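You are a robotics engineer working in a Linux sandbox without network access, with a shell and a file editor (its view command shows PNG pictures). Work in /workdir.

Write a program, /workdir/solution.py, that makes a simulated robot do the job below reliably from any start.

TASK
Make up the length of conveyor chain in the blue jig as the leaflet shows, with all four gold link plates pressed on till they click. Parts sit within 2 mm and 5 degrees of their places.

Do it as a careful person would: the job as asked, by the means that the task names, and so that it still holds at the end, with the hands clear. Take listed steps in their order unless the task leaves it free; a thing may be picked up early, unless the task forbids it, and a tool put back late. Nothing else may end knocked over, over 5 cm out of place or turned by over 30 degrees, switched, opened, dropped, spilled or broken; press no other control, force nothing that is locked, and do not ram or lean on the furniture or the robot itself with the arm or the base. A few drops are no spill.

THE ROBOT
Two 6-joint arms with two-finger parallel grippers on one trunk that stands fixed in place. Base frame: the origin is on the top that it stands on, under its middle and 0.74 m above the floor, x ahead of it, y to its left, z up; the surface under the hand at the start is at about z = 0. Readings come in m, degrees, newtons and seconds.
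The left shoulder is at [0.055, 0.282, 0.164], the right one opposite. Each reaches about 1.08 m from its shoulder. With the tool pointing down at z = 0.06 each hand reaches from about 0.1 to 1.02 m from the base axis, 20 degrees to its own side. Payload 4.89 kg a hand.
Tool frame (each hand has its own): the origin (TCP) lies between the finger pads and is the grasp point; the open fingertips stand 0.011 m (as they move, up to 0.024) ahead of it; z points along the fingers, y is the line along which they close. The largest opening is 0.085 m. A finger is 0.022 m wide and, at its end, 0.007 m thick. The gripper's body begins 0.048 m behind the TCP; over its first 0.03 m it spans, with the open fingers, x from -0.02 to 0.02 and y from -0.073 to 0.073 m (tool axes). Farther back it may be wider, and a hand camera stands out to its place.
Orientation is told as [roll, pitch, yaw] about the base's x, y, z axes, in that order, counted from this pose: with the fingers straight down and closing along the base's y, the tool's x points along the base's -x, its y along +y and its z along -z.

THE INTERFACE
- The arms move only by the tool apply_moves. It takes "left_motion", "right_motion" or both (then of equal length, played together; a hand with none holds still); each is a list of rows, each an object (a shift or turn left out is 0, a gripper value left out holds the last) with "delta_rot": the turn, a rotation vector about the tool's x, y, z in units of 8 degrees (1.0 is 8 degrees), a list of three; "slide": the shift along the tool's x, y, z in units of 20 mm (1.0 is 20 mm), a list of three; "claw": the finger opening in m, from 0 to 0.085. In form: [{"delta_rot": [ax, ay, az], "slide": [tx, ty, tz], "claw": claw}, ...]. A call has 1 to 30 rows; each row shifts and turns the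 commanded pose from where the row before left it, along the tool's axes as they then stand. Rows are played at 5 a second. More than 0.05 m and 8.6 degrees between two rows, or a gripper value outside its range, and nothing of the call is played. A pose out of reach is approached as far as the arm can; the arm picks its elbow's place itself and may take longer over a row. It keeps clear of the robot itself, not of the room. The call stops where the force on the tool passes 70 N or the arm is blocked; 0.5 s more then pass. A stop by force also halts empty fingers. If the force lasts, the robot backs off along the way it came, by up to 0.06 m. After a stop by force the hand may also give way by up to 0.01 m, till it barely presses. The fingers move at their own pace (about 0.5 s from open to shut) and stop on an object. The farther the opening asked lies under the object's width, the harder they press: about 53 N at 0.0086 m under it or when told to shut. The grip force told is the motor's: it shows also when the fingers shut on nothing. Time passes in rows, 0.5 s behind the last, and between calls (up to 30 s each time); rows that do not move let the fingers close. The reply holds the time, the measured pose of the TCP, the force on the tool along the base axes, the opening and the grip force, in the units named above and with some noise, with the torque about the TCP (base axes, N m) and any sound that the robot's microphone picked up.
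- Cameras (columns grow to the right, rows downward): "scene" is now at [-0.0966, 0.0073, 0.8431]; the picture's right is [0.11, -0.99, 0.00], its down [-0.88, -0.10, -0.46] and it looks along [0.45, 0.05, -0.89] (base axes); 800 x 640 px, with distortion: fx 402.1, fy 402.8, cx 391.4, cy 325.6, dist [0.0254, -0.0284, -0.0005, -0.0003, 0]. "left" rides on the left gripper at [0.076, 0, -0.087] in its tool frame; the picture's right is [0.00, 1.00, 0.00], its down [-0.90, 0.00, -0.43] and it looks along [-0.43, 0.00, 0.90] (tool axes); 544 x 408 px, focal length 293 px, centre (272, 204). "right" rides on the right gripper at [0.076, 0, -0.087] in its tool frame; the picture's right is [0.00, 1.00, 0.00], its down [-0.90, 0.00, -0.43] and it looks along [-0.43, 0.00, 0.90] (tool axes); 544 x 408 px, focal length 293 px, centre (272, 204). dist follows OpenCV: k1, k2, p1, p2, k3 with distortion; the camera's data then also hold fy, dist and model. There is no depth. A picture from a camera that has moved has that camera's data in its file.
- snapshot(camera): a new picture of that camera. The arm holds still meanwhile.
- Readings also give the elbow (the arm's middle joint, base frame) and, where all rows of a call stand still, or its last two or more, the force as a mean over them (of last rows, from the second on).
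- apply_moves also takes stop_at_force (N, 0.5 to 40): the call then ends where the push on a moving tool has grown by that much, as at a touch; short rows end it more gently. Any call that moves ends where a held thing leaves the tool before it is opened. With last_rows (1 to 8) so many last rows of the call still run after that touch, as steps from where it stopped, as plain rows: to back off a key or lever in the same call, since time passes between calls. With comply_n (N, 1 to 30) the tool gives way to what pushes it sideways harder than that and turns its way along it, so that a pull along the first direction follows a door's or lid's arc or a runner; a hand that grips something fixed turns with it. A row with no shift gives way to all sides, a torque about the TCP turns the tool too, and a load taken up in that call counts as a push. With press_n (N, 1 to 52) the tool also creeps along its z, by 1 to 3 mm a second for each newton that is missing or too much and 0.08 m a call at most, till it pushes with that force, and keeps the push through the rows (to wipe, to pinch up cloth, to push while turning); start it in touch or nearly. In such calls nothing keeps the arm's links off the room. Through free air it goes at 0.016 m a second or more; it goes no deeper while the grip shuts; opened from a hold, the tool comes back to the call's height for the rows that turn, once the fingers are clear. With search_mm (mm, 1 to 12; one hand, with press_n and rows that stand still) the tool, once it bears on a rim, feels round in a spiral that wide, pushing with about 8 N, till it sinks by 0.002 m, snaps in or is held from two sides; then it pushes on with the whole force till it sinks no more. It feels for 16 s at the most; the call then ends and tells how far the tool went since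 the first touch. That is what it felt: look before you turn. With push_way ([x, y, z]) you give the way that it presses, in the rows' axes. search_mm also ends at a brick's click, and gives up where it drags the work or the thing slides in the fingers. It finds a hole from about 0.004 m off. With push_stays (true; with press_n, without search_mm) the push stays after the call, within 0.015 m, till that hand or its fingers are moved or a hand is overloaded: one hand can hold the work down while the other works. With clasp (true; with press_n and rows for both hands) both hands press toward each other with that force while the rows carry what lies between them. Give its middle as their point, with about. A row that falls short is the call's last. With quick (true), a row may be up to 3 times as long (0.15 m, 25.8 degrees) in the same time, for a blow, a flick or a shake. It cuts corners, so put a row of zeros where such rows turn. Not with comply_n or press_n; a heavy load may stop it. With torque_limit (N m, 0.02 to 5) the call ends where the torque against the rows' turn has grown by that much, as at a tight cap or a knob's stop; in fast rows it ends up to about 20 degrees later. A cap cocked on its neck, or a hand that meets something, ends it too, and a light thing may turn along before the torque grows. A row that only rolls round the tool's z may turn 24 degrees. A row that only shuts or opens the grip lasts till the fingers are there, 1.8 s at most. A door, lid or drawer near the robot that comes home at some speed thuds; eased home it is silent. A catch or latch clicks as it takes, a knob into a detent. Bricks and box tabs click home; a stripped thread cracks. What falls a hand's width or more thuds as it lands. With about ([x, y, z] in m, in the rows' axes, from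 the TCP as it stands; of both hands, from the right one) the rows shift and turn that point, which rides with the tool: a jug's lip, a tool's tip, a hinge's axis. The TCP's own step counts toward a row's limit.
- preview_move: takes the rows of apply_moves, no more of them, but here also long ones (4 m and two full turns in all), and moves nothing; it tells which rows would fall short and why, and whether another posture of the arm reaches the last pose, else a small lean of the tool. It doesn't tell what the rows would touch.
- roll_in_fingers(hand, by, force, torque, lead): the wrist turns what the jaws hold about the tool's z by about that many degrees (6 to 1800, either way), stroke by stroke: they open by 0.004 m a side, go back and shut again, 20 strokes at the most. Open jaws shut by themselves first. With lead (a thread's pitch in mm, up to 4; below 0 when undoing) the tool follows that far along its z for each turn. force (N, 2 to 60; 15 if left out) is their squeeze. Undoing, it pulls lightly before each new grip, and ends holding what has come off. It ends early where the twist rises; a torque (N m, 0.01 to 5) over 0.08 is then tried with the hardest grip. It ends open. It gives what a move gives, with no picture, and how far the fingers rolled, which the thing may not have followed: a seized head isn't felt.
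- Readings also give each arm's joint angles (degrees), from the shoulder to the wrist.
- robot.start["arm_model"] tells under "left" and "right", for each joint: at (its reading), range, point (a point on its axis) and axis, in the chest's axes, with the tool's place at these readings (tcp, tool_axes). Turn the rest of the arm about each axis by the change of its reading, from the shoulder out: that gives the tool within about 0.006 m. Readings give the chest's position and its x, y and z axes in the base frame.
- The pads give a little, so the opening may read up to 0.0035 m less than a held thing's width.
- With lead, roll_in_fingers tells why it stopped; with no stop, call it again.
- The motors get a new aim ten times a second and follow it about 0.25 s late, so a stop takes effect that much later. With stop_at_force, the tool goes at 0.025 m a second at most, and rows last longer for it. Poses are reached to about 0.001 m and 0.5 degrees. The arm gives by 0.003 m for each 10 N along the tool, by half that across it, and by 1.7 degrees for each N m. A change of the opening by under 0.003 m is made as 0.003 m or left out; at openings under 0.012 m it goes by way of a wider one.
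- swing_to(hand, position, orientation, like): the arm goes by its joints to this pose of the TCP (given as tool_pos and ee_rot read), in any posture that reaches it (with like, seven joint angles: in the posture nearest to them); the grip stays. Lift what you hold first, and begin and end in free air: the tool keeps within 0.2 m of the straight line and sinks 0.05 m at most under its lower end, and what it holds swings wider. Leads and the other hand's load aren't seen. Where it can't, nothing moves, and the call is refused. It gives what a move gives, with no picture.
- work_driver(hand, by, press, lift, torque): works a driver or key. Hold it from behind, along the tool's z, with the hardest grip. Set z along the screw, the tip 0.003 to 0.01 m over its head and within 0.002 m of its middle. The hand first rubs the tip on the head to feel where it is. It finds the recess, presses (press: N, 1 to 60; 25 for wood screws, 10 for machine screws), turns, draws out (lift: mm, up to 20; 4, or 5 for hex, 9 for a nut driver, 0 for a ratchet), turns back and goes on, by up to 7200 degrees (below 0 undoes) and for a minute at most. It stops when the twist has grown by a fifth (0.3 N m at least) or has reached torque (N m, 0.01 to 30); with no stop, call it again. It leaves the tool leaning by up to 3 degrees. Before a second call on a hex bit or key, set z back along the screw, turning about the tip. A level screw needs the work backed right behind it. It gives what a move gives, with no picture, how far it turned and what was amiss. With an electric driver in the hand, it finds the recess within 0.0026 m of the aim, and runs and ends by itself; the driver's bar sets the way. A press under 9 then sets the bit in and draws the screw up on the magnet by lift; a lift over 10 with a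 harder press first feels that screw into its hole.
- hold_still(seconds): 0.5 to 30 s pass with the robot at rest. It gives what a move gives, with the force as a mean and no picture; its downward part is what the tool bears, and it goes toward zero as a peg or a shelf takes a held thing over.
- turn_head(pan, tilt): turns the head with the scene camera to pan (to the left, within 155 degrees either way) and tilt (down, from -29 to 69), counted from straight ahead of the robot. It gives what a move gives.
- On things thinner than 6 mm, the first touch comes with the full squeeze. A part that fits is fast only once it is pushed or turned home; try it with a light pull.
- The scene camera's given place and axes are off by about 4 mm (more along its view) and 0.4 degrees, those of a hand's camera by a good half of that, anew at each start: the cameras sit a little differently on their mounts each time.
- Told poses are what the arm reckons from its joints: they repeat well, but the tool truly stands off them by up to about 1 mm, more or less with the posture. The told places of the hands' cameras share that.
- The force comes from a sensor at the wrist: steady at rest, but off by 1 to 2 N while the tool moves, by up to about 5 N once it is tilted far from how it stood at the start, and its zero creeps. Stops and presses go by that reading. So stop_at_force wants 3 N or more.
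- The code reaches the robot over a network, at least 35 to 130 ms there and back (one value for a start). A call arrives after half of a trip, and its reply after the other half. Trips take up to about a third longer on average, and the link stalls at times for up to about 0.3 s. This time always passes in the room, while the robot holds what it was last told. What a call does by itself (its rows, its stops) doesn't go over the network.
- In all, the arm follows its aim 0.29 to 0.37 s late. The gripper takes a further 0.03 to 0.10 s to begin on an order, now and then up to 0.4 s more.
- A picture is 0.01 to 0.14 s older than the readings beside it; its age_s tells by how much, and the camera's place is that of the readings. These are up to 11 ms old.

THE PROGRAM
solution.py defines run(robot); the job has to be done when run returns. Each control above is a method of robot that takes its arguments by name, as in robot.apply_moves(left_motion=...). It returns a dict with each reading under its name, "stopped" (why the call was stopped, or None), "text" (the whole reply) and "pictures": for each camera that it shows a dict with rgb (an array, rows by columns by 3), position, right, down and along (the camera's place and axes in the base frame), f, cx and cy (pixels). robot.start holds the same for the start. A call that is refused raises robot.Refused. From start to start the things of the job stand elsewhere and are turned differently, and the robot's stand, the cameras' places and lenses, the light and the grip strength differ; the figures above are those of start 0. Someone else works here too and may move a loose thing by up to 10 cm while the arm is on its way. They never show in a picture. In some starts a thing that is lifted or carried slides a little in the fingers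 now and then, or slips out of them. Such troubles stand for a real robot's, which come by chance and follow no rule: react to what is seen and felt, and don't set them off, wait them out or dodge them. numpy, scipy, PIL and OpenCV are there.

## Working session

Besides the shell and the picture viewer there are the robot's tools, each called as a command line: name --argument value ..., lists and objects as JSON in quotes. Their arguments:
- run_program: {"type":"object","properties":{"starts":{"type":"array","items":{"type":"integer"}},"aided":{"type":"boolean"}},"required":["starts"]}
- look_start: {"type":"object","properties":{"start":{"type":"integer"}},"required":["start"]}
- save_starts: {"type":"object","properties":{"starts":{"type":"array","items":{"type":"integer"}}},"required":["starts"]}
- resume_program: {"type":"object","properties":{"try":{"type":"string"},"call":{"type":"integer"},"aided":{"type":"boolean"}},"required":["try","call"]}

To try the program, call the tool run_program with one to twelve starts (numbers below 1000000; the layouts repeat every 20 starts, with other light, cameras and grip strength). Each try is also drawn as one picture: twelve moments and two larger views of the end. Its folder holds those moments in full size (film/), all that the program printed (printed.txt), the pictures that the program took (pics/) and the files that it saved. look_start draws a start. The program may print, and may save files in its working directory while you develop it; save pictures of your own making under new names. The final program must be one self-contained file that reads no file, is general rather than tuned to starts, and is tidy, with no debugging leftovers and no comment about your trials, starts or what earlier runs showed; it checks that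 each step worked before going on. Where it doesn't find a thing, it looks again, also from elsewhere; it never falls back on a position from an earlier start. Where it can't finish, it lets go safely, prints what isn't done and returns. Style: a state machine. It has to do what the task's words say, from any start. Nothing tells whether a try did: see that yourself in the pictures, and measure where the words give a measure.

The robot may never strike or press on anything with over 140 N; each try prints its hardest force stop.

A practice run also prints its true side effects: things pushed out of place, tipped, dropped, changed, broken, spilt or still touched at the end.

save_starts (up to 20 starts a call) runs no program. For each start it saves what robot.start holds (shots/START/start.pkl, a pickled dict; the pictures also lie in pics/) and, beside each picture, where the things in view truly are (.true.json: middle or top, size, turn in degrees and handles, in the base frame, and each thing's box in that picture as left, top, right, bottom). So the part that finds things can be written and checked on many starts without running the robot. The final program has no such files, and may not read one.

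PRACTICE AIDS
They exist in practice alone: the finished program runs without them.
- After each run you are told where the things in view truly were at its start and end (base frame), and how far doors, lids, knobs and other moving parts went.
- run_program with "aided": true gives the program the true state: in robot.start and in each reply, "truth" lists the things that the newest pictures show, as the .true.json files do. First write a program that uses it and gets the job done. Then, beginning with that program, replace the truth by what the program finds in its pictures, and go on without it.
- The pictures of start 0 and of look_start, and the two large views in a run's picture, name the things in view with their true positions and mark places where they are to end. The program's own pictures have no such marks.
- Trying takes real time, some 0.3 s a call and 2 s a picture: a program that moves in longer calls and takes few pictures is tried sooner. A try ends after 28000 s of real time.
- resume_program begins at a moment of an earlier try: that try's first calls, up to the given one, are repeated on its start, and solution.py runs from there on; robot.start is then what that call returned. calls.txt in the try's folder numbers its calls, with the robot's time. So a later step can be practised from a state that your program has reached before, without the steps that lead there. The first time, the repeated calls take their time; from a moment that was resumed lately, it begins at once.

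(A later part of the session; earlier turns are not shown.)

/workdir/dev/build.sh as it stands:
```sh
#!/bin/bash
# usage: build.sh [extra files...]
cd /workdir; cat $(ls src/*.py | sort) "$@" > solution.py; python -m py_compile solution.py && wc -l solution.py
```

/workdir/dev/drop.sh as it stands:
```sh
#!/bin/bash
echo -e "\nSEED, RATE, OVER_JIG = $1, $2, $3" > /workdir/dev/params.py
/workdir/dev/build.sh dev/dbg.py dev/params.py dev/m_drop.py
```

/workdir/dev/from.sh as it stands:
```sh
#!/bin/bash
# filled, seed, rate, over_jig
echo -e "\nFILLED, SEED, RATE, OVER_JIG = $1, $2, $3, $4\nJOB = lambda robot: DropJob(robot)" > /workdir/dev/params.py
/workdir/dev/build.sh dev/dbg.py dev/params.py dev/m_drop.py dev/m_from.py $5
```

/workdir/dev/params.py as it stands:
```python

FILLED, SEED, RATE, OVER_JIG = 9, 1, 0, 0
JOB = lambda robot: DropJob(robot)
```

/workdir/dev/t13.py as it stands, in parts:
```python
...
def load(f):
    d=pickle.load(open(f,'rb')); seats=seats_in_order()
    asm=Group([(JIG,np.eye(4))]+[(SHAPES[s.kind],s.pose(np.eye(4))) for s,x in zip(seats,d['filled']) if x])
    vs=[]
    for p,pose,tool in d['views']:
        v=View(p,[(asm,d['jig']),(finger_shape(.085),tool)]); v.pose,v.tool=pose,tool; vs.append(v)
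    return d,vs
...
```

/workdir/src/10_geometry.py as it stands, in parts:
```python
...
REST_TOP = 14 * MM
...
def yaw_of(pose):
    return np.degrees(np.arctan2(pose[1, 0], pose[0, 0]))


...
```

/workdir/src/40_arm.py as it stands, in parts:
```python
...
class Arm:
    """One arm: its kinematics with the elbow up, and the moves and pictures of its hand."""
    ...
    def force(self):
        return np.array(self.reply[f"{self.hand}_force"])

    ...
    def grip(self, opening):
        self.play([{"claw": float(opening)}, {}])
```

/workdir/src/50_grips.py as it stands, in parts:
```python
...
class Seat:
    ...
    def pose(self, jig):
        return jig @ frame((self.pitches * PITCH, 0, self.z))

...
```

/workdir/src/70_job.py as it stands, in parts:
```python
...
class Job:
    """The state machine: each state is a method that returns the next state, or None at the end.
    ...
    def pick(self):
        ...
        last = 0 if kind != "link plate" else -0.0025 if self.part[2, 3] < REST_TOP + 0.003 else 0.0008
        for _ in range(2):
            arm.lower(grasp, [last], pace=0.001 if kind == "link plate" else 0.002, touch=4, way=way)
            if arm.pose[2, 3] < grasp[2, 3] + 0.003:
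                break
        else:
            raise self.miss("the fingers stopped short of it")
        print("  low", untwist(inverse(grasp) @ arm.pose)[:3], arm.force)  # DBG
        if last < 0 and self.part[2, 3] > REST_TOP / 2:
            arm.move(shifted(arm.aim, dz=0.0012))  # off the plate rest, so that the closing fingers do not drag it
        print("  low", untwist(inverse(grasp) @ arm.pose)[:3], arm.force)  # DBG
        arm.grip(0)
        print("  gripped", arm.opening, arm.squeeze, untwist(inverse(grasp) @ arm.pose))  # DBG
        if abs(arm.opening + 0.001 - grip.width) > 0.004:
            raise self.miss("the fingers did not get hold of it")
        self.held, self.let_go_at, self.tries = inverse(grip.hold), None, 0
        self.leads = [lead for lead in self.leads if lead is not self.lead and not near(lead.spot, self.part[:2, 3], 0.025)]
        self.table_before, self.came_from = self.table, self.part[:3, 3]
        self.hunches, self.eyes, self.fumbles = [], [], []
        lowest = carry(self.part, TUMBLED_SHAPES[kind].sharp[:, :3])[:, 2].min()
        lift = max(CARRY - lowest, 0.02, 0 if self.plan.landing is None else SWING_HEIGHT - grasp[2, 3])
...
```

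```bash
cd /workdir; cat src/45_cell.py src/50_grips.py src/65_plans.py
```

```text
ARM_MARGIN = 0.010
ABOVE_PARTS = 0.06
LEEWAY = np.array([(1, 1), (1, -1), (-1, -1), (-1, 1)]) * 2.5 * MM


class Cell:
    """Both arms and what stands round them; plans and makes the moves through free air."""
    PARKING = (150, 165, 110)

    def __init__(self, robot):
        self.arms = [Arm(robot, "right"), Arm(robot, "left")]
        self.solids = []

    def other(self, arm):
        return self.arms[1 - self.arms.index(arm)]

    def gap_to_solids(self, spheres):
        return min((((spheres[:, :3] @ planes[:, :3].T - planes[:, 3]).max(1) - spheres[:, 3]).min()
                    for planes in self.solids), default=np.inf)

    def clearance(self, arm, pose, other_body):
        """The least gap between the arm at this pose and anything else; below zero won't do."""
        body = arm.body(pose)
        if body is None or abs(arm.roll(pose)) > ROLL_LIMIT:
            return -1.0
        return min(gap_between(body, MAST), gap_between(body, other_body) - ARM_MARGIN,
                   gap_between(body[-len(GRIPPER):], body[:SHOULDER_BEADS]), self.gap_to_solids(body))

    def room_for(self, arm, poses):
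        """The clearance at these poses and the parking pan of the other arm that gives it."""
        other, best = self.other(arm), (-1.0, None)
        for pan in sorted(self.PARKING, key=lambda pan: pan != other.pan):
            other_body = other.body(other.parked(pan))
            gap = min(min(self.clearance(arm, pose, other_body) for pose in poses), AMPLE)
            if gap > best[0] + 0.002:
                best = gap, pan
            if gap == AMPLE:
                break
        return best

    def crowding(self, arm, poses):
        """A cost that grows as the room at these poses runs out; infinite where there is none."""
        gap = self.room_for(arm, poses)[0]
        return np.inf if gap < 0 else 5 * (1 - gap / AMPLE) ** 3

    def effort(self, arm, poses):
        """A cost for going to these poses, which favours room, the arm in use and a small turn."""
        turn = abs(arm.roll(poses[0]) - arm.roll(arm.aim))
        return self.crowding(arm, poses) + 0.6 * (arm.pan is not None) + turn / 600 + (arm.roll(poses[0]) / 250) ** 4

    def spheres(self):
        """The whole robot as it stands, a little enlarged."""
        return np.vstack([MAST] + [arm.body(arm.pose, check=False) for arm in self.arms]) + (0, 0, 0, 0.01)

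    def routes(self, arm, goal):
        """Courses to the goal: those that keep clear, shortest first, then the one that comes nearest to it."""
        other = self.other(arm)
        other_body = other.body(other.aim, check=False)
        (heading0, out0, z0), (heading1, out1, z1) = arm.polar(arm.aim)[:3], arm.polar(goal)[:3]
        levels = sorted({max(z, min(z0, z1)) for z in (0, 0.2, 0.33)} | {max(z0, z1)})
        plans = [[]] + [[(heading0, out0, max(z, z0)), (heading1, out1, max(z, z1))] for z in levels]
        for z in levels:
            for out in (0.28, 0.36, 0.46):
                plans.append([((heading0 + heading1) / 2, out, z)])
                plans.append([(heading0, out, max(z, z0)), (heading1, out, max(z, z1))])
            plans += [[(heading0, out1, z)], [(heading1, out0, z)]]
            plans += [[tuple(arm.polar(tool_pose((0.3, y, z)))[:3])] for y in (-0.15, 0.0, 0.15)]
        ends = min(max(self.clearance(arm, arm.aim, other_body), 0), self.clearance(arm, goal, other_body))
        low = min(arm.lowest(arm.aim), arm.lowest(goal), ABOVE_PARTS) - 0.004
        wanted, best = min(AMPLE, 0.8 * ends), (-0.01, None)
        for poses in sorted((arm.course(arm.aim, goal, plan) for plan in plans), key=len):
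            if min(map(arm.lowest, poses)) > low:
                gap = min(self.clearance(arm, pose, other_body) for pose in poses)
                if gap >= wanted:
                    yield poses
                elif gap > best[0]:
                    best = gap, poses
        if best[1] is not None:
            yield best[1]

    def follow(self, arm, goal, then=(), **options):
        """Take the first route that the robot agrees to, with leeway for `then`; False where there is none."""
        sways = [shifted(pose, *sway) for last in then for pose in (goal, last) for sway in LEEWAY]
        for poses in islice(self.routes(arm, goal), 4):
            if arm.can_follow([*poses[::-len(poses) // 20][::-1], *sways]):
                arm.pan = None
                arm.go(*poses, **options)
                return True
        return False

    def park(self, arm, pan=PARKING[0]):
        if arm.pan != pan:
            if not self.follow(arm, arm.parked(pan), within=0.008):
                arm.pan = None
                arm.go(shifted(arm.aim, dz=0.04), within=0.008)
                raise Setback(f"there is no free way for the {arm.hand} arm")
            arm.pan = pan

    def park_both(self):
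        for arm in sorted(self.arms, key=lambda arm: arm.pan is not None):
            self.park(arm)

    def travel(self, arm, goal, then=(), **options):
        """Bring the hand to the goal, with the other arm parked so as to leave room for `then` too.
        Returns False, with this arm unmoved, where there is no room."""
        gap, pan = self.room_for(arm, [goal, *then])
        if gap < 0:
            return False
        self.park(self.other(arm), pan)
        return self.follow(arm, goal, then, **options)

# ---------------------------------------------------------------------------------- grips and seats

HOVER = 0.085
CARRY = 0.064


@dataclass(eq=False)
class Grip:
    """A way to hold a part: the tool's pose in the part's frame, and the width between the pads."""
    hold: np.ndarray
    width: float
    cost: float

    def finger_points(self, part, play):
        """Points that fill the room which the fingers need to close on the part from `play` wider."""
        ends = [(x, y, 0) for x in np.linspace(-0.011, 0.011, 6) for y in np.linspace(0.001, 0.007 + play / 2, 4)]
        flanks = [(x, y, -back) for x in (-0.011, 0, 0.011) for y in (0.002, 0.008, 0.013 + play / 2)
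                  for back in (0.008, 0.016, 0.024, 0.032)]
        finger = np.array(ends + flanks) + (0, self.width / 2, fingertip_reach(self.width))
        return carry(part @ self.hold, np.vstack([finger, finger * (1, -1, 1)]))

    def lowest_knuckle(self, part):
        """How low the gripper comes, not counting its fingers."""
        body = GRIPPER[:-len(FINGERS)]
        return (carry(part @ self.hold, body[:, :3])[:, 2] - body[:, 3]).min()

    def admits(self, shape):
        """Whether the rest of the part keeps out of the way of the pads and of the knuckles behind them."""
        x, y, z = carry(inverse(self.hold), shape.sharp[:, :3]).T
        back = fingertip_reach(self.width) - z
        on_pads = (np.abs(x) < 0.011) & (back > 0) & (np.abs(y) > self.width / 2 + 0.0015)
        return not (on_pads | (np.abs(x) < 0.022) & (back > 0.042)).any()

    def repeats(self, part, grasp):
        """Whether the fingertips would come to much the same places as at that pose of the tool."""
        own, tip = part @ self.hold, (0, 0, fingertip_reach(self.width))
        return near(carry(own, tip), carry(grasp, tip), 0.009) and abs(own[:3, 1] @ grasp[:3, 1]) > 0.94


def grips(turn, width, point, depth, leans=(0,), cost=0.0, corner=False):
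    """Grips (all mm) that close across the part or, with turn 90, along it. The part's `point` lies
    `depth` behind the fingertips' middle, or behind their lower corner, and the tool leans about
    the closing line."""
    back = frame((0, 0, depth * MM - fingertip_reach(width * MM)))
    return [Grip(frame(np.multiply(point, MM), (0, lean, turn)) @ tool_pose((-0.011 * corner * np.sign(lean), 0, 0), flip) @ back,
                 width * MM, cost + abs(lean) / 30) for lean in leans for flip in (0, 180)]


LEANS = (-20, 20, -35, 35)
BY_THE_PINS = grips(90, 41.3, (0, 0, 30), 10) + grips(90, 41.3, (0, 0, 30), 10, LEANS, 2)
PLACING_GRIPS = {"carrier link": BY_THE_PINS, "pin link": BY_THE_PINS,
                 "roller link": grips(0, 23, (0, 0, 26), 23.5) + grips(0, 23, (0, 0, 26), 8, (0, *LEANS), 2),
                 "link plate": grips(0, 23, (0, 0, 2), 1.7)}
PRESSING_HOLD = frame((0, 0, PLATE_THICK + fingertip_reach(0.012))) @ FINGERS_DOWN

ALL_ROUND, FROM_THE_PINS, FROM_ABOVE = range(-180, 180, 8), range(-112, 113, 8), range(-63, 64, 9)
TURNING_PIN_LINKS = [*grips(90, 41.3, (0, 0, 20), 5, FROM_THE_PINS), *grips(90, 41.3, (0, 0, 20), -1, FROM_THE_PINS),
                     *grips(90, 56.75, (0, 0, 2), 4, ALL_ROUND, 0.5),
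                     *(grip for x in (-15.875, 15.875) for grip in grips(0, 9.5, (x, 0, 26), 6, FROM_THE_PINS))]
TURNING_GRIPS = {
    "carrier link": TURNING_PIN_LINKS, "pin link": TURNING_PIN_LINKS,
    "roller link": [*(grip for z in (2.25, 26.3) for grip in grips(90, 56.75, (0, 0, z), 4, ALL_ROUND)),
                    *(grip for x in (-15.875, 0, 15.875) for grip in grips(0, 25, (x, 0, 26), 6, FROM_ABOVE))],
    "link plate": [*grips(90, 56.75, (0, 0, 0.3), 0, FROM_ABOVE, corner=True), *grips(90, 56.75, (0, 0, 2), 4, range(-88, 89, 8)),
                   *(grip for x in (-15.875, 0, 15.875) for grip in grips(0, 25, (x, 0, 0.3), 0, FROM_ABOVE, corner=True))]}


def resting(kind, up):
    """The pose in which a part rests on a level top when this direction of its own points up."""
    pose = np.eye(4)
    pose[:3, :3] = Rotation.align_vectors([UP], [up])[0].as_matrix()
    points = carry(pose, TUMBLED_SHAPES[kind].sharp[:, :3])
    return shifted(pose, *-(points.min(0) + points.max(0))[:2] / 2, -points[:, 2].min())


ON_ITS_SIDE = (0, 0.977, -0.215)
TUMBLES = {"carrier link": [ON_ITS_SIDE, (0.974, -0.073, -0.215), (-0.974, -0.073, -0.215), (0, -0.55, -0.835), (0, 0, -1)],
           "pin link": [ON_ITS_SIDE, (0, 0, -1)], "roller link": [(0, 1, 0)], "link plate": []}


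@dataclass(eq=False)
class Seat:
    """Where one part belongs in the jig."""
    kind: str
    number: int
    pitches: int
    z: float
    filled: bool = False
    setbacks: int = 0

    def __str__(self):
        return f"{self.kind} {self.number}"

    def pose(self, jig):
        return jig @ frame((self.pitches * PITCH, 0, self.z))

    def poses(self, jig):
        """The seat's pose either way round, except for a carrier link, whose fork has one way."""
        return [self.pose(jig)] + [self.pose(jig) @ HALF_TURN] * (self.kind != "carrier link")

    def holds(self, part, jig):
        """Whether a part at this pose is in the seat; a link plate may still wait to be pressed on."""
        limits = (1.8, 1.8, 6, 10, 10, 4) if self.kind == "link plate" else (1.8, 1.8, 1.8, 4, 4, 4)
        return any((np.abs(untwist(inverse(pose) @ part)) < limits).all() for pose in self.poses(jig))


def seats_in_order():
    layers = (("carrier link", (-3, 1), JIG_TOP), ("pin link", (-1, 3), JIG_TOP),
              ("roller link", (-4, -2, 0, 2, 4), JIG_TOP + PLATE_THICK),
              ("link plate", (-3, -1, 1, 3), JIG_TOP + PLATE_THICK + ROLLER_HEIGHT))
    return [Seat(kind, number, pitches, z) for kind, places, z in layers for number, pitches in enumerate(places, 1)]

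# ---------------------------------------------------------------------------------- planning a pick

SWING_HEIGHT = 0.14
PLACING_PLAY, TURNING_PLAY = 0.008, 0.014
DETOUR = 20
ROOMY, TIGHT = ((0, 2),), ((2, np.inf),)


@dataclass(eq=False)
class Plan:
    """Which arm takes a part by which grip; `landing` is where it is set down, if not in the jig."""
    cost: float
    arm: Arm
    grip: Grip
    landing: np.ndarray = None

    @property
    def opening(self):
        """The opening that lets the fingers pass the part."""
        return self.grip.width + (PLACING_PLAY if self.landing is None else TURNING_PLAY)


def way_up(grasp):
    """The steepest way that keeps a part midway between the fingers, per unit of height."""
    way = UP - grasp[2, 1] * grasp[:3, 1]
    return way / max(way[2], 0.3)


def over(arm, grasp):
    """The pose from which a part is looked at for the last time and the fingers go down."""
    rise = max(0.06 if tilt_of(grasp) < 160 else 0.035, HOVER - grasp[2, 3], ABOVE_PARTS - arm.lowest(grasp))
    return shifted(grasp, *rise * way_up(grasp))


def headroom(arm, pose, clutter):
    """The gap that the arm, but for its fingers, keeps from the table and from what lies on it."""
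    body = arm.body(pose, check=False)[SHOULDER_BEADS:-len(FINGERS)]
    return min((body[:, 2] - body[:, 3]).min(), gap_between(body, clutter))


def landings(cell, arm, start, hold, rest, spots, clutter):
    """The poses on the free spots in which a held part can be set down, nearest first."""
    poses = [frame((*spot, arm.jig[2, 3]), (0, 0, turn)) @ rest for spot in spots for turn in range(0, 360, 45)]
    for pose in sorted(poses, key=lambda pose: np.linalg.norm(untwist(inverse(start) @ pose @ hold) * (1, 1, 1, 3, 3, 3))):
        tool = pose @ hold
        if headroom(arm, tool, clutter) > 0.004 and cell.crowding(arm, [tool, at_height(tool, SWING_HEIGHT)]) < 0.2:
            yield pose


@dataclass(eq=False)
class Planner:
    """The ways to take one part as it lies, leaving out the grasps that have failed before."""
    cell: Cell
    table: TableMap
    assembly: Group
    jig: np.ndarray
    seat: Seat
    part: np.ndarray
    wrong_way_up: bool
    fumbles: list

    def __post_init__(self):
        self.kind, self.up = self.seat.kind, self.part[2, :3]
        self.clutter = self.table.clutter(self.part[:2, 3])
        self.prospects = {}

    def plans(self):
        """Straight to the seat, or else a step toward that, or else just out into the open."""
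        steady = max([UP, *TUMBLES[self.kind]], key=lambda up: up @ self.up)
        detours = [(2 * DETOUR, resting(self.kind, steady)), (3 * DETOUR, resting(self.kind, self.up))]
        return chain(self.placing(), islice(self.turning(self.steps() + detours), 16))

    def steps(self):
        """The rests (cost, pose) that are a step forward: upright or, where one swing won't do for that,
        on its side. A link plate that lies flat the wrong way up is swung past the upright, to tip over."""
        if self.wrong_way_up:
            flat = self.part[2, 3] < 0.004 and tilt_of(self.part) < 5
            return [((140 - tilt) / 6, resting(self.kind, frame(rpy=(0, tilt, turn))[:3, 2]))
                    for tilt in range(106, 137, 5) for turn in range(0, 360, 90) if flat]
        sides = [side for side in TUMBLES[self.kind][:1] if side @ self.up < 0.8]
        return [(0, resting(self.kind, UP))] + [(DETOUR, resting(self.kind, side)) for side in sides]

    def leads_on(self, landing):
        """Whether a step forward can be made from this landing."""
        key = landing.tobytes()
        if key not in self.prospects:
            after = replace(self, part=landing, fumbles=[])
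            self.prospects[key] = any(after.turning(after.steps(), ROOMY))
        return self.prospects[key]

    def usable(self, grip, play):
        """Whether the fingers get past the table, the jig and what is in it."""
        if any(grip.repeats(self.part, grasp) for grasp in self.fumbles):
            return False
        points = carry(inverse(self.jig), grip.finger_points(self.part, play))
        return (points[:, 2] - np.maximum(self.assembly.heights(points), 0)).min() > -0.0015

    def placing(self):
        """Ways to take an upright part straight to its seat."""
        plans = []
        for grip, arm in product(PLACING_GRIPS[self.kind], self.cell.arms):
            grasp = self.part @ grip.hold
            if tilt_of(self.part) < 35 and not self.wrong_way_up and self.usable(grip, PLACING_PLAY):
                cost = grip.cost + self.cell.effort(arm, [over(arm, grasp), grasp, shifted(grasp, dz=CARRY)])
                cost += min(self.cell.crowding(arm, [pose @ grip.hold]) for pose in self.seat.poses(arm.jig))
                plans.append(Plan(cost + 3 * (headroom(arm, grasp, self.clutter) < 0.002), arm, grip))
        return sorted((plan for plan in plans if plan.cost < np.inf), key=lambda plan: plan.cost)

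    def swings(self, rests):
        """The grips that suit both the part as it lies and one of the rests, as (cost, grip, rest)."""
        part, floor = self.part, self.jig[2, 3]
        for grip in TURNING_GRIPS[self.kind]:
            if (grip.lowest_knuckle(part) > floor + 0.004 and tilt_of(part @ grip.hold) > 110
                    and grip.admits(TUMBLED_SHAPES[self.kind]) and self.usable(grip, TURNING_PLAY)):
                pinch = max(floor + 0.002 - grip.finger_points(part, TURNING_PLAY)[:, 2].min(), 0)
                for cost, rest in rests:
                    lean = 180 - min(tilt_of(part @ grip.hold), tilt_of(rest @ grip.hold))
                    drop = max(-grip.finger_points(rest, TURNING_PLAY)[:, 2].min(), 0)
                    if lean < 78 and grip.lowest_knuckle(rest) > 0.004 and drop < (0.012 if self.kind == "link plate" else 0.002):
                        yield cost + lean / 20 + 0.5 * (grip.width > 0.05) + 200 * (drop + pinch), grip, rest

    def turning(self, rests, crowdings=ROOMY + TIGHT):
        """Ways to take the part and set it down in the open in one of the rests: the hand leans one
        way to take it and the other way to set it down."""
        swings, spots = sorted(self.swings(rests), key=lambda swing: swing[0]), self.table.free_spots
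        for (least, most), (cost, grip, rest), arm in product(crowdings, swings, self.cell.arms):
            grasp = self.part @ grip.hold
            if headroom(arm, grasp, self.clutter) > 0.004 and least <= self.cell.crowding(arm, [over(arm, grasp), grasp]) < most:
                for landing in landings(self.cell, arm, grasp, grip.hold, rest, spots, self.clutter):
                    if cost < DETOUR or self.leads_on(landing):
                        yield Plan(cost, arm, grip, landing)
                        break
```

```bash
cd /workdir; cat dev/m_drop.py dev/m_from.py dev/dbg.py dev/st.py; cat runs/028*/log.txt | head -80
```

```text
class DropJob(Job):
    def __init__(self, robot):
        super().__init__(robot)
        self.rng = np.random.default_rng(int(abs(sum(robot.start["left_tool_pos"]) + robot.start["pictures"]["scene"]["f"]) * 1e4) + SEED)
        self.dropped = set()

    def bring(self):
        key = (self.seat.kind, self.seat.number)
        if key in self.dropped or self.rng.random() > RATE:
            self.dropped.add(key)
            return super().bring()
        self.dropped.add(key)
        r, arm = self.rng, self.arm
        for _ in range(20):
            if r.random() < OVER_JIG:
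                part = arm.jig @ frame((r.uniform(-.19, .19), r.uniform(-.05, .08), CARRY - .002), (0, 0, r.uniform(0, 360)))
            else:
                spots = self.table.free_spots
                part = frame((*spots[r.integers(len(spots))], .08), (0, 0, r.uniform(0, 360))) @ frame(rpy=(r.choice([-1, 1]) * r.uniform(35, 65), r.uniform(-20, 20), 0))
            tool = part @ inverse(self.held)
            if arm.lowest(tool) > .058 and self.cell.crowding(arm, [tool]) < .1 and self.cell.travel(arm, tool):
                break
        print("  DROP", self.seat, (inverse(arm.jig) @ part)[:3, 3] / MM, round(tilt_of(part)))
        arm.grip(.085)
        raise Setback("test drop")


def run(robot):
    import contextlib
    with open("log.txt", "w") as log, contextlib.redirect_stdout(log):
        DropJob(robot).run()
    print("".join(l[:80].rstrip() + "\n" for l in open("log.txt") if not l.startswith(("  ", "[", "calib", "LOST")) and "test drop" not in l)[-900:])

def run(robot):
    import contextlib
    st = dict(robot.hold_still(seconds=0.5))
    st["arm_model"] = {"left": {"point": [[.06, .42, 0]]}, "right": {"point": [[.06, -.42, 0]]}}
    st["pictures"] = {h: robot.snapshot(camera=h)["pictures"][h] for h in ("left", "right", "scene")}
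    robot.start = st
    job = JOB(robot)
    for seat in job.seats[:FILLED]:
        seat.filled = True
    plain, empty, G = calibrate, JIG, job.assembly
    G.sharp = empty.sharp

    def patched(cell, arm, jig):
        globals()["JIG"] = G
        try:
            plain(cell, arm, jig)
        finally:
            globals()["JIG"] = empty
    globals()["calibrate"] = patched
    with open("log.txt", "w") as log, contextlib.redirect_stdout(log):
        job.run()
    print("".join(l[:80].rstrip() + "\n" for l in open("log.txt") if not l.startswith(("  ", "[", "calib", "LOST")) and "test drop" not in l)[-700:])
    r = robot.snapshot(camera="scene")
    print([(t["name"][:6], t["centre"][1], t["tilt"]) for t in r.get("truth", []) if t["tilt"] > 3])


np.set_printoptions(precision=2, suppress=True, linewidth=200)
DBG_N = [0]


def dbg(tag, view, shape, fit, ref=None):
    DBG_N[0] += 1
    print(f"  #{DBG_N[0]} {tag} score {fit.score:.2f} n {fit.count} at", fit.pose[:3, 3] / MM, f"yaw {yaw_of(fit.pose):.1f} tilt {tilt_of(fit.pose):.1f}",
          "" if ref is None else untwist(inverse(ref) @ fit.pose))
    im = view.image[..., ::-1]
    im = cv2.resize(np.clip(im * 130 / np.percentile(im, 70), 0, 255).astype(np.uint8), None, fx=2, fy=2, interpolation=cv2.INTER_CUBIC)
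    P, T = view.outline(shape, fit.pose)
    c = view.size / 2
    if len(P):
        px, n, o, s = view.edges_near(fit.pose, P, T, 1.5)
        c = (px.min(0) + px.max(0)) / 2
        for u, a, b in zip(px, o, s):
            cv2.circle(im, tuple(np.round((u + .5) * 2 - .5).astype(int)), 1, (0, 255, 0) if abs(a) < .75 and b > 1.2 * view.faint else (0, 0, 255), -1)
    if isinstance(shape, Shape) and shape is not JIG and fit.score > 0.5:
        x, y = ((np.clip(c, 100, view.size - 100) - 100) * 2).astype(int)
        im = im[y:y + 400, x:x + 400]
    else:
        im = cv2.resize(im, (533, 400), interpolation=cv2.INTER_AREA)
    im = np.ascontiguousarray(im[::-1, ::-1])
    cv2.putText(im, f"{DBG_N[0]} {tag} {fit.score:.2f}", (5, 18), 0, 0.6, (0, 255, 255), 2)
    cv2.imwrite(f"d{DBG_N[0]:03d}_{tag}.jpg", im)


def dump(job, views, hunches, by_the_jig, fit):
    import pickle
    truth = job.robot.snapshot(camera=job.arm.hand).get("truth") if "truth" in job.robot.start else None
    pickle.dump(dict(views=[(dict(v.picture), v.pose, v.tool) for v in views], jig=job.arm.jig, kind=job.seat.kind, hunches=hunches,
                     filled=[s.filled for s in job.seats], lead=(job.lead.spot, job.lead.radius), by=by_the_jig, truth=truth,
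                     fit=(fit.pose, fit.score), let_go=job.let_go_at), open(f"s{DBG_N[0] + 1:03d}.pkl", "wb"))
    if truth:
        mid = carry(fit.pose, np.mean([f(TUMBLED_SHAPES[job.seat.kind].sharp[:, :3], 0) for f in (np.min, np.max)], 0))
        print("  truth", [(t["centre"], t["yaw"], t["tilt"]) for t in truth if t["name"] == job.seat.kind and near(t["centre"][:2], job.lead.spot, job.lead.radius + .03)], "fit mid", mid / MM)
import sys,re,glob,numpy as np
for run in sys.argv[1:]:
  for d in sorted(glob.glob(f'/workdir/runs/{run}*')):
    L=open(d+'/log.txt').read()
    num=lambda s:[float(x) for x in re.findall(r'-?\d+\.?\d*',s)]
    sc={t:[float(x) for x in re.findall(rf' {t} score (\S+)',L)] for t in('locate','approach','held','seat','placed')}
    pl=np.abs([num(x) for x in re.findall(r' placed .*(\[.*\])\n',L)] or [[0]*6]).max(0)
    so=np.abs([num(x) for x in re.findall(r'seat off (.*)',L)] or [[0]*6]).max(0)
    dn=np.abs([num(x) for x in re.findall(r'down (\[.*?\])',L)] or [[0]*3]).max(0)
    print(d.split('/')[-1],' '.join(f'{t[:3]} {min(v or [0]):.2f}' for t,v in sc.items()),'placed',pl[[0,1,2,5]],'seat',so[:3],'down',dn,'search',L.count('  search'),'snap',L.count("['snap']")-L.count("pressed ['snap']"),'press',[round(num(x)[8]) for x in re.findall(r'pressed \[.*?\] (.*)',L)])
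[437.6] survey carrier link 1
[('lin', 502, 81, 0), ('lin', 494, 24, 0), ('lin', 479, -90, 0), ('lin', 488, -33, 0)]
calib left [ 0.73  0.76  6.57 -0.29  0.13  0.09] [310.1   39.86   0.06] -90.01 0.25 [0.65 0.71 0.68 0.69 0.72]
calib left [ 0.73  0.73  6.57 -0.29  0.13  0.09] [310.1   39.86   0.05] -90.01 0.24 [0.65 0.71 0.68 0.69 0.72]
calib left [ 0.73  0.74  6.56 -0.3   0.13  0.09] [310.1   39.85   0.07] -90.01 0.24 [0.65 0.71 0.68 0.69 0.72]
  #1 jig score 0.66 n 928 at [310.12  39.74   0.15] yaw -90.0 tilt 0.1 [ 0.12  0.03  0.07 -0.11 -0.04 -0.  ]
  #2 jig score 0.71 n 1157 at [310.14  39.86   0.06] yaw -90.1 tilt 0.2 [-0.    0.04 -0.01  0.06 -0.08 -0.09]
  #3 jig score 0.68 n 1382 at [310.09  39.92   0.05] yaw -90.0 tilt 0.1 [-0.07 -0.01 -0.02  0.05 -0.01  0.  ]
  #4 jig score 0.69 n 948 at [310.12  39.98   0.14] yaw -90.1 tilt 0.1 [-0.12  0.02  0.07  0.06  0.08 -0.04]
  #5 jig score 0.72 n 1415 at [309.99  39.87   0.07] yaw -90.0 tilt 0.1 [-0.02 -0.11 -0.01 -0.05 -0.05  0.05]
calib right [-0.07  0.06 -0.97 -0.07  0.12  0.2 ] [310.04  40.06   0.2 ] -90.07 0.22 [0.71 0.73 0.74 0.7  0.76]
calib right [-0.07  0.06 -0.97 -0.07  0.12  0.2 ] [310.04  40.06   0.19] -90.07 0.22 [0.71 0.73 0.74 0.69 0.76]
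calib right [-0.07  0.06 -0.97 -0.07  0.12  0.2 ] [310.04  40.06   0.2 ] -90.07 0.22 [0.71 0.73 0.74 0.69 0.76]
  #6 jig score 0.71 n 947 at [310.23  40.01   0.15] yaw -90.0 tilt 0.1 [ 0.05  0.19 -0.05  0.08  0.05  0.04]
  #7 jig score 0.73 n 1208 at [310.03  40.09   0.33] yaw -90.1 tilt 0.2 [-0.03 -0.01  0.13  0.14  0.02 -0.01]
  #8 jig score 0.74 n 1408 at [309.92  40.05   0.18] yaw -90.1 tilt 0.1 [ 0.01 -0.12 -0.02  0.01 -0.08 -0.02]
  #9 jig score 0.69 n 919 at [310.03  40.16   0.13] yaw -90.0 tilt 0.0 [-0.1  -0.01 -0.07 -0.05  0.02  0.03]
  #10 jig score 0.76 n 1460 at [309.97  40.08   0.05] yaw -90.1 tilt 0.0 [-0.02 -0.07 -0.15 -0.05 -0.03 -0.  ]
[585.2] locate link plate 1
  #11 locate score 0.98 n 116 at [502.77  80.49  14.33] yaw 172.2 tilt 0.0 
  grip 0.1 right 0.023 0 None
  #12 approach score 0.97 n 116 at [502.71  80.59  14.43] yaw 172.2 tilt 0.0 [ 0.07 -0.09  0.1  -0.   -0.01 -0.01]
  low [ 0.05 -0.93  1.1 ] [-0.3 -0.7  3. ]
  low [ 0.05 -0.93  1.1 ] [-0.5 -0.5  1.5]
  gripped 0.022 46.3 [ 0.35 -0.97  0.4  -0.    0.02  0.1 ]
  #13 held score 0.89 n 98 at [310.43 134.81  64.28] yaw 89.8 tilt 0.4 [-0.04  0.03 -0.05 -0.03 -0.28  0.02]
  #14 seat score 0.77 n 440 at [310.05  39.94  -0.06] yaw -90.1 tilt 0.1 
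  seat off [-0.16 -0.14 -0.18  0.13 -0.05 -0.02]
  mouth [ 0.66 -0.14 -0.03  0.17  0.  ] down [ 0.53 -0.26  1.5 ] [-1.1 -2.9  7.9]
  touched [-0.18 -0.38 -1.68 -0.   -0.05  0.02] [-0.2 -0.2  2.1]
  ! 641.9 ['snap']  [310.8 135.6  73.1] 0.0128
  pressed [1] [-0.48 -0.48 -0.28  0.1  -0.05  0.12] [-6.2 -9.3 39.1] 0.0128 15.600000000000016
[645.5] locate link plate 2
  #15 locate score 0.98 n 116 at [494.83  22.88  14.35] yaw -7.9 tilt 0.0 
  grip 0.1 right 0.023 0 None
  #16 approach score 0.98 n 116 at [494.72  22.98  14.39] yaw -7.9 tilt 0.0 [-0.12  0.09  0.04 -0.    0.    0.03]
  low [0.99 0.39 0.97] [-0.3 -0.4  1.5]
  low [1.19 0.36 0.07] [-0.2 -0.1  1.5]
  ! 663.1 [] stopped in row 2 (right hand): the held thing left the tool; the commanded pose is now the measured one [494.2  23.9  41.9] 0.0
  gripped 0.0 33.2 [ 0.65  0.84 -3.33 -0.09  0.09 -0.08]
link plate 2: the fingers did not get hold of it
[666.7] survey link plate 2
[('lin', 489, -26, 0), ('lin', 499, 45, 0), ('lin', 480, -85, 0)]
[677.1] locate link plate 2
  #17 locate score 0.98 n 116 at [488.68 -28.41  14.27] yaw 172.2 tilt 0.0 
  grip 0.1 right 0.023 0 None
  #18 approach score 0.98 n 116 at [488.61 -28.35  14.34] yaw 172.2 tilt 0.0 [ 0.08 -0.05  0.06 -0.    0.   -0.04]
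  low [-0.   -0.05  1.11] [-0.3 -0.7  3.8]
  low [-0.   -0.05  1.11] [-0.1 -0.3  1.5]
  gripped 0.022 45.6 [0.14 0.24 0.21 0.01 0.21 0.06]
  #19 held score 0.85 n 99 at [310.12  71.84  63.9 ] yaw -90.3 tilt 0.5 [ 0.16 -0.05 -0.13  0.01  0.37 -0.08]
  #20 seat score 0.75 n 625 at [310.04  40.31   0.22] yaw -90.1 tilt 0.2 
  seat off [-0.12  0.06  0.12 -0.07  0.18 -0.01]
  mouth [ 0.19 -0.   -0.25  0.09 -0.3 ] down [-0.18  0.45  1.23] [-2.7 -2.6 13.1]
  touched [-0.57 -0.56 -1.29  0.24  0.28 -0.28] [ 0.3 -0.6  1.3]
  ! 727.8 ['snap']  [310.7  72.6  73.4] 0.0121
  pressed [2] [-0.77 -0.56 -0.29  0.14  0.28 -0.38] [-3.9 -7.  27.9] 0.0121 11.000000000000023
[731.4] locate link plate 3
  #21 locate score 0.97 n 116 at [496.57  37.47  14.31] yaw 174.4 tilt 0.0 
  grip 0.1 right 0.023 0 None
  #22 approach score 0.98 n 116 at [496.67  37.88  14.43] yaw 174.5 tilt 0.0 [-0.06 -0.42  0.12  0.    0.01  0.05]
  low [0.07 0.01 1.  ] [-0.9 -1.1  3.4]
  low [0.07 0.01 1.  ] [-0.1 -0.5  1.3]
  gripped 0.022 46.1 [ 0.56 -0.04  0.3   0.11 -0.18 -0.03]
  #23 held score 0.86 n 98 at [309.7    8.73  63.37] yaw -90.3 tilt 0.6 [ 0.19 -0.03  0.04 -0.02 -0.19  0.03]
  #24 seat score 0.74 n 699 at [310.08  40.06   0.28] yaw -90.1 tilt 0.3 
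  seat off [ 0.14  0.22 -0.02 -0.26  0.19 -0.05]
  mouth [ 0.58 -0.55 -0.19 -0.08 -0.15] down [ 0.02 -0.06  1.64] [0. 0. 2.]
  touched [-0.24  0.02 -1.64 -0.07 -0.11  0.18] [0.  0.2 1.3]
  ! 772.8 ['snap']  [310.6   8.7  73. ] 0.0121
  pressed [3] [-0.64 -0.29 -0.04  0.03 -0.    0.18] [-4.2 -4.5 21.9] 0.0121 7.400000000000004
[776.4] locate link plate 4
  #25 locate score 0.98 n 116 at [479.6  -98.8   14.33] yaw 172.1 tilt 0.0 
  grip 0.1 right 0.023 0 None
  #26 approach score 0.98 n 116 at [479.74 -98.59  14.37] yaw 172.1 tilt 0.0 [-0.11 -0.23  0.04 -0.   -0.   -0.03]
  low [-0.02  0.3   1.04] [-0.8 -0.8  3.8]
  low [-0.02  0.3   0.94] [ 0.1 -0.4  1.7]
  gripped 0.0216 46.0 [ 0.08  0.28  0.04  0.2  -0.1   0.01]
  #27 held score 0.84 n 96 at [310.2  -55.08  62.13] yaw -90.1 tilt 0.2 [ 0.09 -0.04 -0.09  0.02  0.09 -0.03]
  #28 seat score 0.72 n 558 at [310.29  40.04   0.66] yaw -90.1 tilt 0.3 
```

```bash
cd /workdir; python - <<'E'
p='src/70_job.py'
s=open(p).read()
old=s[s.index('        if last < 0 and self.part[2, 3] > REST_TOP / 2:'):s.index('        arm.grip(0)\n')]
s=s.replace(old,'')
open(p,'w').write(s)
E
cat > dev/m_rest.py <<'E'

_grip, _lower, _go = Arm.grip, Arm.lower, Arm.go
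WATCH = [False]


def rest_now(arm, tag):
    if WATCH[0]:
        t = arm.robot.snapshot(camera=arm.hand).get("truth", [])
        print("R", tag, [(np.round(np.array(x["centre"]) * 1000, 1).tolist(), x["yaw"]) for x in t if "rest" in x["name"]], round(arm.opening * 1000, 1), arm.force[2], round(yaw_of(arm.pose)), round(arm.pose[2, 1] * 57.3, 2))


def grip_(self, o):
    _grip(self, o); rest_now(self, f"g{o:.3f}")


def lower_(self, *a, **k):
    r = _lower(self, *a, **k); rest_now(self, "low"); return r


def go_(self, *a, **k):
    r = _go(self, *a, **k); rest_now(self, "go"); return r


Arm.grip, Arm.lower, Arm.go = grip_, lower_, go_
_pick = Job.pick


def pick(self):
    WATCH[0] = True
    try:
        return _pick(self)
    finally:
        WATCH[0] = False


Job.pick = pick
E
dev/from.sh 9 1 0 0 dev/m_rest.py; python - <<'E'
import json
print(json.load(open('/workdir/shots/0/pics/000_scene.true.json')) if __import__('os').path.exists('/workdir/shots/0/pics/000_scene.true.json') else '')
E
```

```text
1938 solution.py
{'time_s': 0.0, 'things': [{'name': 'roller link', 'centre': [0.195, 0.066, 0.014], 'size': [0.057, 0.024, 0.029], 'yaw': 16.0, 'tilt': 0, 'foot_top_z': [0.0, 0.029], 'box': [378, 362, 391, 392]}, {'name': 'roller link', 'centre': [0.217, 0.149, 0.014], 'size': [0.057, 0.024, 0.029], 'yaw': -173.0, 'tilt': 0, 'foot_top_z': [0.0, 0.029], 'box': [342, 349, 355, 378]}, {'name': 'roller link', 'centre': [0.615, 0.288, 0.014], 'size': [0.057, 0.024, 0.029], 'yaw': 36.0, 'tilt': 0, 'foot_top_z': [0.0, 0.029], 'box': [313, 209, 330, 231]}, {'name': 'roller link', 'centre': [0.253, 0.268, 0.014], 'size': [0.057, 0.024, 0.029], 'yaw': -24.0, 'tilt': 0, 'foot_top_z': [0.0, 0.029], 'box': [288, 330, 310, 357]}, {'name': 'roller link', 'centre': [0.347, 0.426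, 0.014], 'size': [0.057, 0.024, 0.029], 'yaw': 41.0, 'tilt': 0, 'foot_top_z': [0.0, 0.029], 'box': [233, 289, 253, 313]}, {'name': 'carrier link', 'centre': [0.433, -0.18, 0.02], 'size': [0.057, 0.07, 0.04], 'yaw': -48.0, 'tilt': 0, 'foot_top_z': [0.0, 0.04], 'box': [480, 281, 514, 312]}, {'name': 'pin link', 'centre': [0.118, -0.201, 0.02], 'size': [0.057, 0.025, 0.04], 'yaw': 69.0, 'tilt': 0, 'foot_top_z': [0.0, 0.04], 'box': [494, 417, 523, 437]}, {'name': 'carrier link', 'centre': [0.259, -0.345, 0.02], 'size': [0.057, 0.07, 0.04], 'yaw': 175.0, 'tilt': 0, 'foot_top_z': [0.0, 0.04], 'box': [556, 353, 590, 384]}, {'name': 'pin link', 'centre': [0.185, -0.052, 0.02], 'size': [0.057, 0.025, 0.04], 'yaw': -65.0, 'tilt': 0, 'foot_top_z': [0.0, 0.04], 'box': [425, 379, 450, 397]}, {'name': 'link plate', 'centre': [0.491, 0.15, 0.016], 'size': [0.057, 0.024, 0.004], 'yaw': -3.0, 'tilt': 0, 'foot_top_z': [0.014, 0.018], 'box': [359, 252, 371, 272]}, {'name': 'link plate', 'centre': [0.489, 0.092, 0.016], 'size': [0.057, 0.024, 0.004], 'yaw': -3.0, 'tilt': 0, 'foot_top_z': [0.014, 0.018], 'box': [382, 255, 394, 274]}, {'name': 'link plate', 'centre': [0.486, 0.034, 0.016], 'size': [0.057, 0.024, 0.004], 'yaw': -3.0, 'tilt': 0, 'foot_top_z': [0.014, 0.018], 'box': [405, 258, 417, 278]}, {'name': 'link plate', 'centre': [0.483, -0.024, 0.016], 'size': [0.057, 0.024, 0.004], 'yaw': -3.0, 'tilt': 0, 'foot_top_z': [0.014, 0.018], 'box': [429, 260, 440, 280]}, {'name': 'leaflet', 'centre': [0.677, -0.07, 0.133], 'size': [0.42, 0.193, 0.265], 'yaw': -92.0, 'tilt': 0, 'foot_top_z': [0.0, 0.265], 'box': [373, 104, 572, 253]}, {'name': 'plate rest', 'centre': [0.487, 0.063, 0.007], 'size': [0.23, 0.072, 0.014], 'yaw': -93.0, 'tilt': 0, 'foot_top_z': [0.0, 0.014], 'box': [352, 252, 447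, 287]}]}
```

resume_program --try "025_start6" --call 285 --aided true

```text
start 6: the program ran to its end; ended at 796 s after 216 calls; force stops 0; side effects: none; picture: runs/029_start6/film.png
truly, at the start (base frame, m): roller link middle [0.415, 0.251, 0.014], turned 5.0 degrees; roller link middle [0.317, 0.293, 0.014], turned -26.0 degrees; roller link middle [0.602, 0.339, 0.014], turned 35.0 degrees; roller link middle [0.464, 0.364, 0.014], turned 135.0 degrees; carrier link middle [0.191, 0.049, 0.02], turned -31.0 degrees; pin link middle [0.411, -0.329, 0.02], turned -95.0 degrees; carrier link middle [0.438, -0.21, 0.02], turned -62.0 degrees; pin link middle [0.375, -0.429, 0.02], turned -156.0 degrees; link plate middle [0.502, 0.081, 0.016], turned -8.0 degrees; link plate middle [0.495, 0.023, 0.016], turned -8.0 degrees; link plate middle [0.487, -0.034, 0.016], turned -8.0 degrees; link plate middle [0.479, -0.092, 0.016], turned -8.0 degrees; leaflet middle [0.671, -0.009, 0.133], turned -94.0 degrees; plate rest middle [0.491, -0.006, 0.007], turned -98.0 degrees
truly, at the end (base frame, m): roller link middle [0.31, 0.104, 0.03], turned 91.0 degrees; roller link middle [0.31, 0.167, 0.03], turned 91.0 degrees; roller link middle [0.31, -0.023, 0.03], turned -89.0 degrees; roller link middle [0.31, -0.087, 0.03], turned 90.0 degrees; roller link middle [0.31, 0.04, 0.03], turned 89.0 degrees; carrier link middle [0.333, 0.136, 0.032], turned -90.0 degrees; pin link middle [0.311, 0.072, 0.032], turned -90.0 degrees; carrier link middle [0.333, 0.008, 0.032], turned -90.0 degrees; pin link middle [0.31, -0.055, 0.032], turned -90.0 degrees; link plate middle [0.31, 0.136, 0.047], turned -90.0 degrees; link plate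 middle [0.311, 0.072, 0.047], turned 90.0 degrees; link plate middle [0.31, 0.009, 0.047], turned 90.0 degrees; link plate middle [0.31, -0.055, 0.047], turned 90.0 degrees
g0.000 [([492.0, -6.0, 7.0], -98.0)] 22.0 2.9 172 0.0
R go [([492.0, -6.0, 7.0], -98.0)] 22.0 0.4 172 0.0
R g0.031 [([492.0, -6.0, 7.0], -98.0)] 30.8 0.6 172 0.2
R low [([492.0, -6.0, 7.0], -98.0)] 30.4 1.4 172 0.2
R low [([492.0, -6.0, 7.0], -98.0)] 30.4 4.3 172 0.2
R g0.000 [([493.0, 0.0, 7.0], -98.0)] 21.6 5.5 172 0.2
R go [([493.0, 0.0, 7.0], -98.0)] 21.6 -0.3 172 0.2
R g0.031 [([493.0, 0.0, 7.0], -98.0)] 30.8 1.3 172 0.4
R low [([493.0, 0.0, 7.0], -98.0)] 30.8 1.3 172 -0.1
R low [([493.0, 0.0, 7.0], -98.0)] 30.8 1.9 172 -0.1
R g0.000 [([492.0, -4.0, 7.0], -98.0)] 21.6 2.4 172 0.0
R go [([492.0, -4.0, 7.0], -98.0)] 21.6 0.1 172 -0.1
The chain is made up, with all four plates clicked on.

[]
```

```bash
cd /workdir; sed -i '/print("  low", untwist/d' src/70_job.py; dev/drop.sh 1 0.35 1.0
```

```text
1875 solution.py
```

run_program --starts '[1,15]' --aided true

```text
start 1: the program ran to its end; ended at 1538 s after 842 calls; force stops 0; side effects: none; picture: runs/030_start1/film.png
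truly, at the start (base frame, m): roller link middle [0.37, 0.408, 0.014], turned 118.0 degrees; roller link middle [0.167, 0.185, 0.014], turned 86.0 degrees; roller link middle [0.172, 0.081, 0.014], turned 139.0 degrees; roller link middle [0.057, 0.242, 0.014], turned -32.0 degrees; roller link middle [0.475, 0.146, 0.014], turned 179.0 degrees; carrier link middle [0.224, -0.318, 0.02], turned -155.0 degrees; pin link middle [0.189, -0.061, 0.02], turned 101.0 degrees; carrier link middle [0.36, -0.378, 0.02], turned -86.0 degrees; pin link middle [0.445, -0.237, 0.02], turned -102.0 degrees; link plate middle [0.456, 0.064, 0.016], turned 7.0 degrees; link plate middle [0.464, 0.007, 0.016], turned 7.0 degrees; link plate middle [0.471, -0.051, 0.016], turned 7.0 degrees; link plate middle [0.478, -0.108, 0.016], turned 7.0 degrees; leaflet middle [0.695, 0.122, 0.133], turned -85.0 degrees; plate rest middle [0.467, -0.022, 0.007], turned -83.0 degrees
truly, at the end (base frame, m): roller link middle [0.31, -0.087, 0.03], turned 90.0 degrees; roller link middle [0.31, 0.167, 0.03], turned 89.0 degrees; roller link middle [0.31, 0.104, 0.03], turned 90.0 degrees; roller link middle [0.31, -0.023, 0.03], turned 90.0 degrees; roller link middle [0.31, 0.04, 0.03], turned -91.0 degrees; carrier link middle [0.333, 0.135, 0.032], turned -91.0 degrees; pin link middle [0.31, 0.072, 0.032], turned 89.0 degrees; carrier link middle [0.333, 0.009, 0.032], turned -90.0 degrees; pin link middle [0.31, -0.055, 0.032], turned -90.0 degrees; link plate middle [0.31, 0.135, 0.047], turned 90.0 degrees; link plate middle [0.31, 0.009, 0.051], turned 90.0 degrees; link plate middle [0.31, 0.072, 0.047], turned 90.0 degrees; link plate middle [0.31, 0.009, 0.047], turned 90.0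 degrees
link plate 2: it does not lie where it seemed to
link plate 2: it does not lie where it seemed to
link plate 3: it has not clicked
link plate 3: it does not lie where it seemed to
link plate 3: stopped in row 5 (right hand): the held thing left the tool; the c
link plate 3: it has not clicked
link plate 3: it does not lie where it seemed to
link plate 3: it did not go in
link plate 3: it did not go in
link plate 3: it has not clicked
link plate 3: the fingers did not get hold of it
Not done: link plate 3, link plate 4

start 15: the program ran to its end; ended at 1107 s after 642 calls; force stops 0; side effects: none; picture: runs/030_start15/film.png
truly, at the start (base frame, m): roller link middle [0.291, 0.233, 0.014], turned 142.0 degrees; roller link middle [0.116, 0.24, 0.014], turned -58.0 degrees; roller link middle [0.397, 0.158, 0.014], turned -24.0 degrees; roller link middle [0.389, 0.338, 0.014], turned 8.0 degrees; roller link middle [0.366, 0.228, 0.014], turned 118.0 degrees; carrier link middle [0.349, -0.297, 0.02], turned 156.0 degrees; pin link middle [0.193, -0.253, 0.02], turned -80.0 degrees; carrier link middle [0.468, -0.249, 0.02], turned -144.0 degrees; pin link middle [0.376, -0.188, 0.02], turned 67.0 degrees; link plate middle [0.405, 0.077, 0.016], turned 0.0 degrees; link plate middle [0.405, 0.019, 0.016], turned 0.0 degrees; link plate middle [0.405, -0.039, 0.016], turned 0.0 degrees; link plate middle [0.405, -0.097, 0.016], turned 0.0 degrees; leaflet middle [0.631, 0.056, 0.133], turned -95.0 degrees; plate rest middle [0.405, -0.01, 0.007], turned -90.0 degrees
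truly, at the end (base frame, m): roller link middle [0.26, 0.117, 0.03], turned 90.0 degrees; roller link middle [0.26, -0.073, 0.03], turned -91.0 degrees; roller link middle [0.26, 0.053, 0.03], turned -89.0 degrees; roller link middle [0.26, -0.137, 0.03], turned 89.0 degrees; roller link middle [0.261, -0.01, 0.03], turned 90.0 degrees; carrier link middle [0.283, -0.042, 0.032], turned -90.0 degrees; pin link middle [0.261, -0.105, 0.032], turned -90.0 degrees; carrier link middle [0.283, 0.085, 0.032], turned -90.0 degrees; pin link middle [0.261, 0.022, 0.032], turned 90.0 degrees; link plate middle [0.26, 0.086, 0.047], turned 90.0 degrees; link plate middle [0.261, 0.022, 0.047], turned 90.0 degrees; link plate middle [0.261, -0.042, 0.047], turned -90.0 degrees; link plate middle [0.261, -0.105, 0.047], turned 90.0 degrees
The chain is made up, with all four plates clicked on.
```

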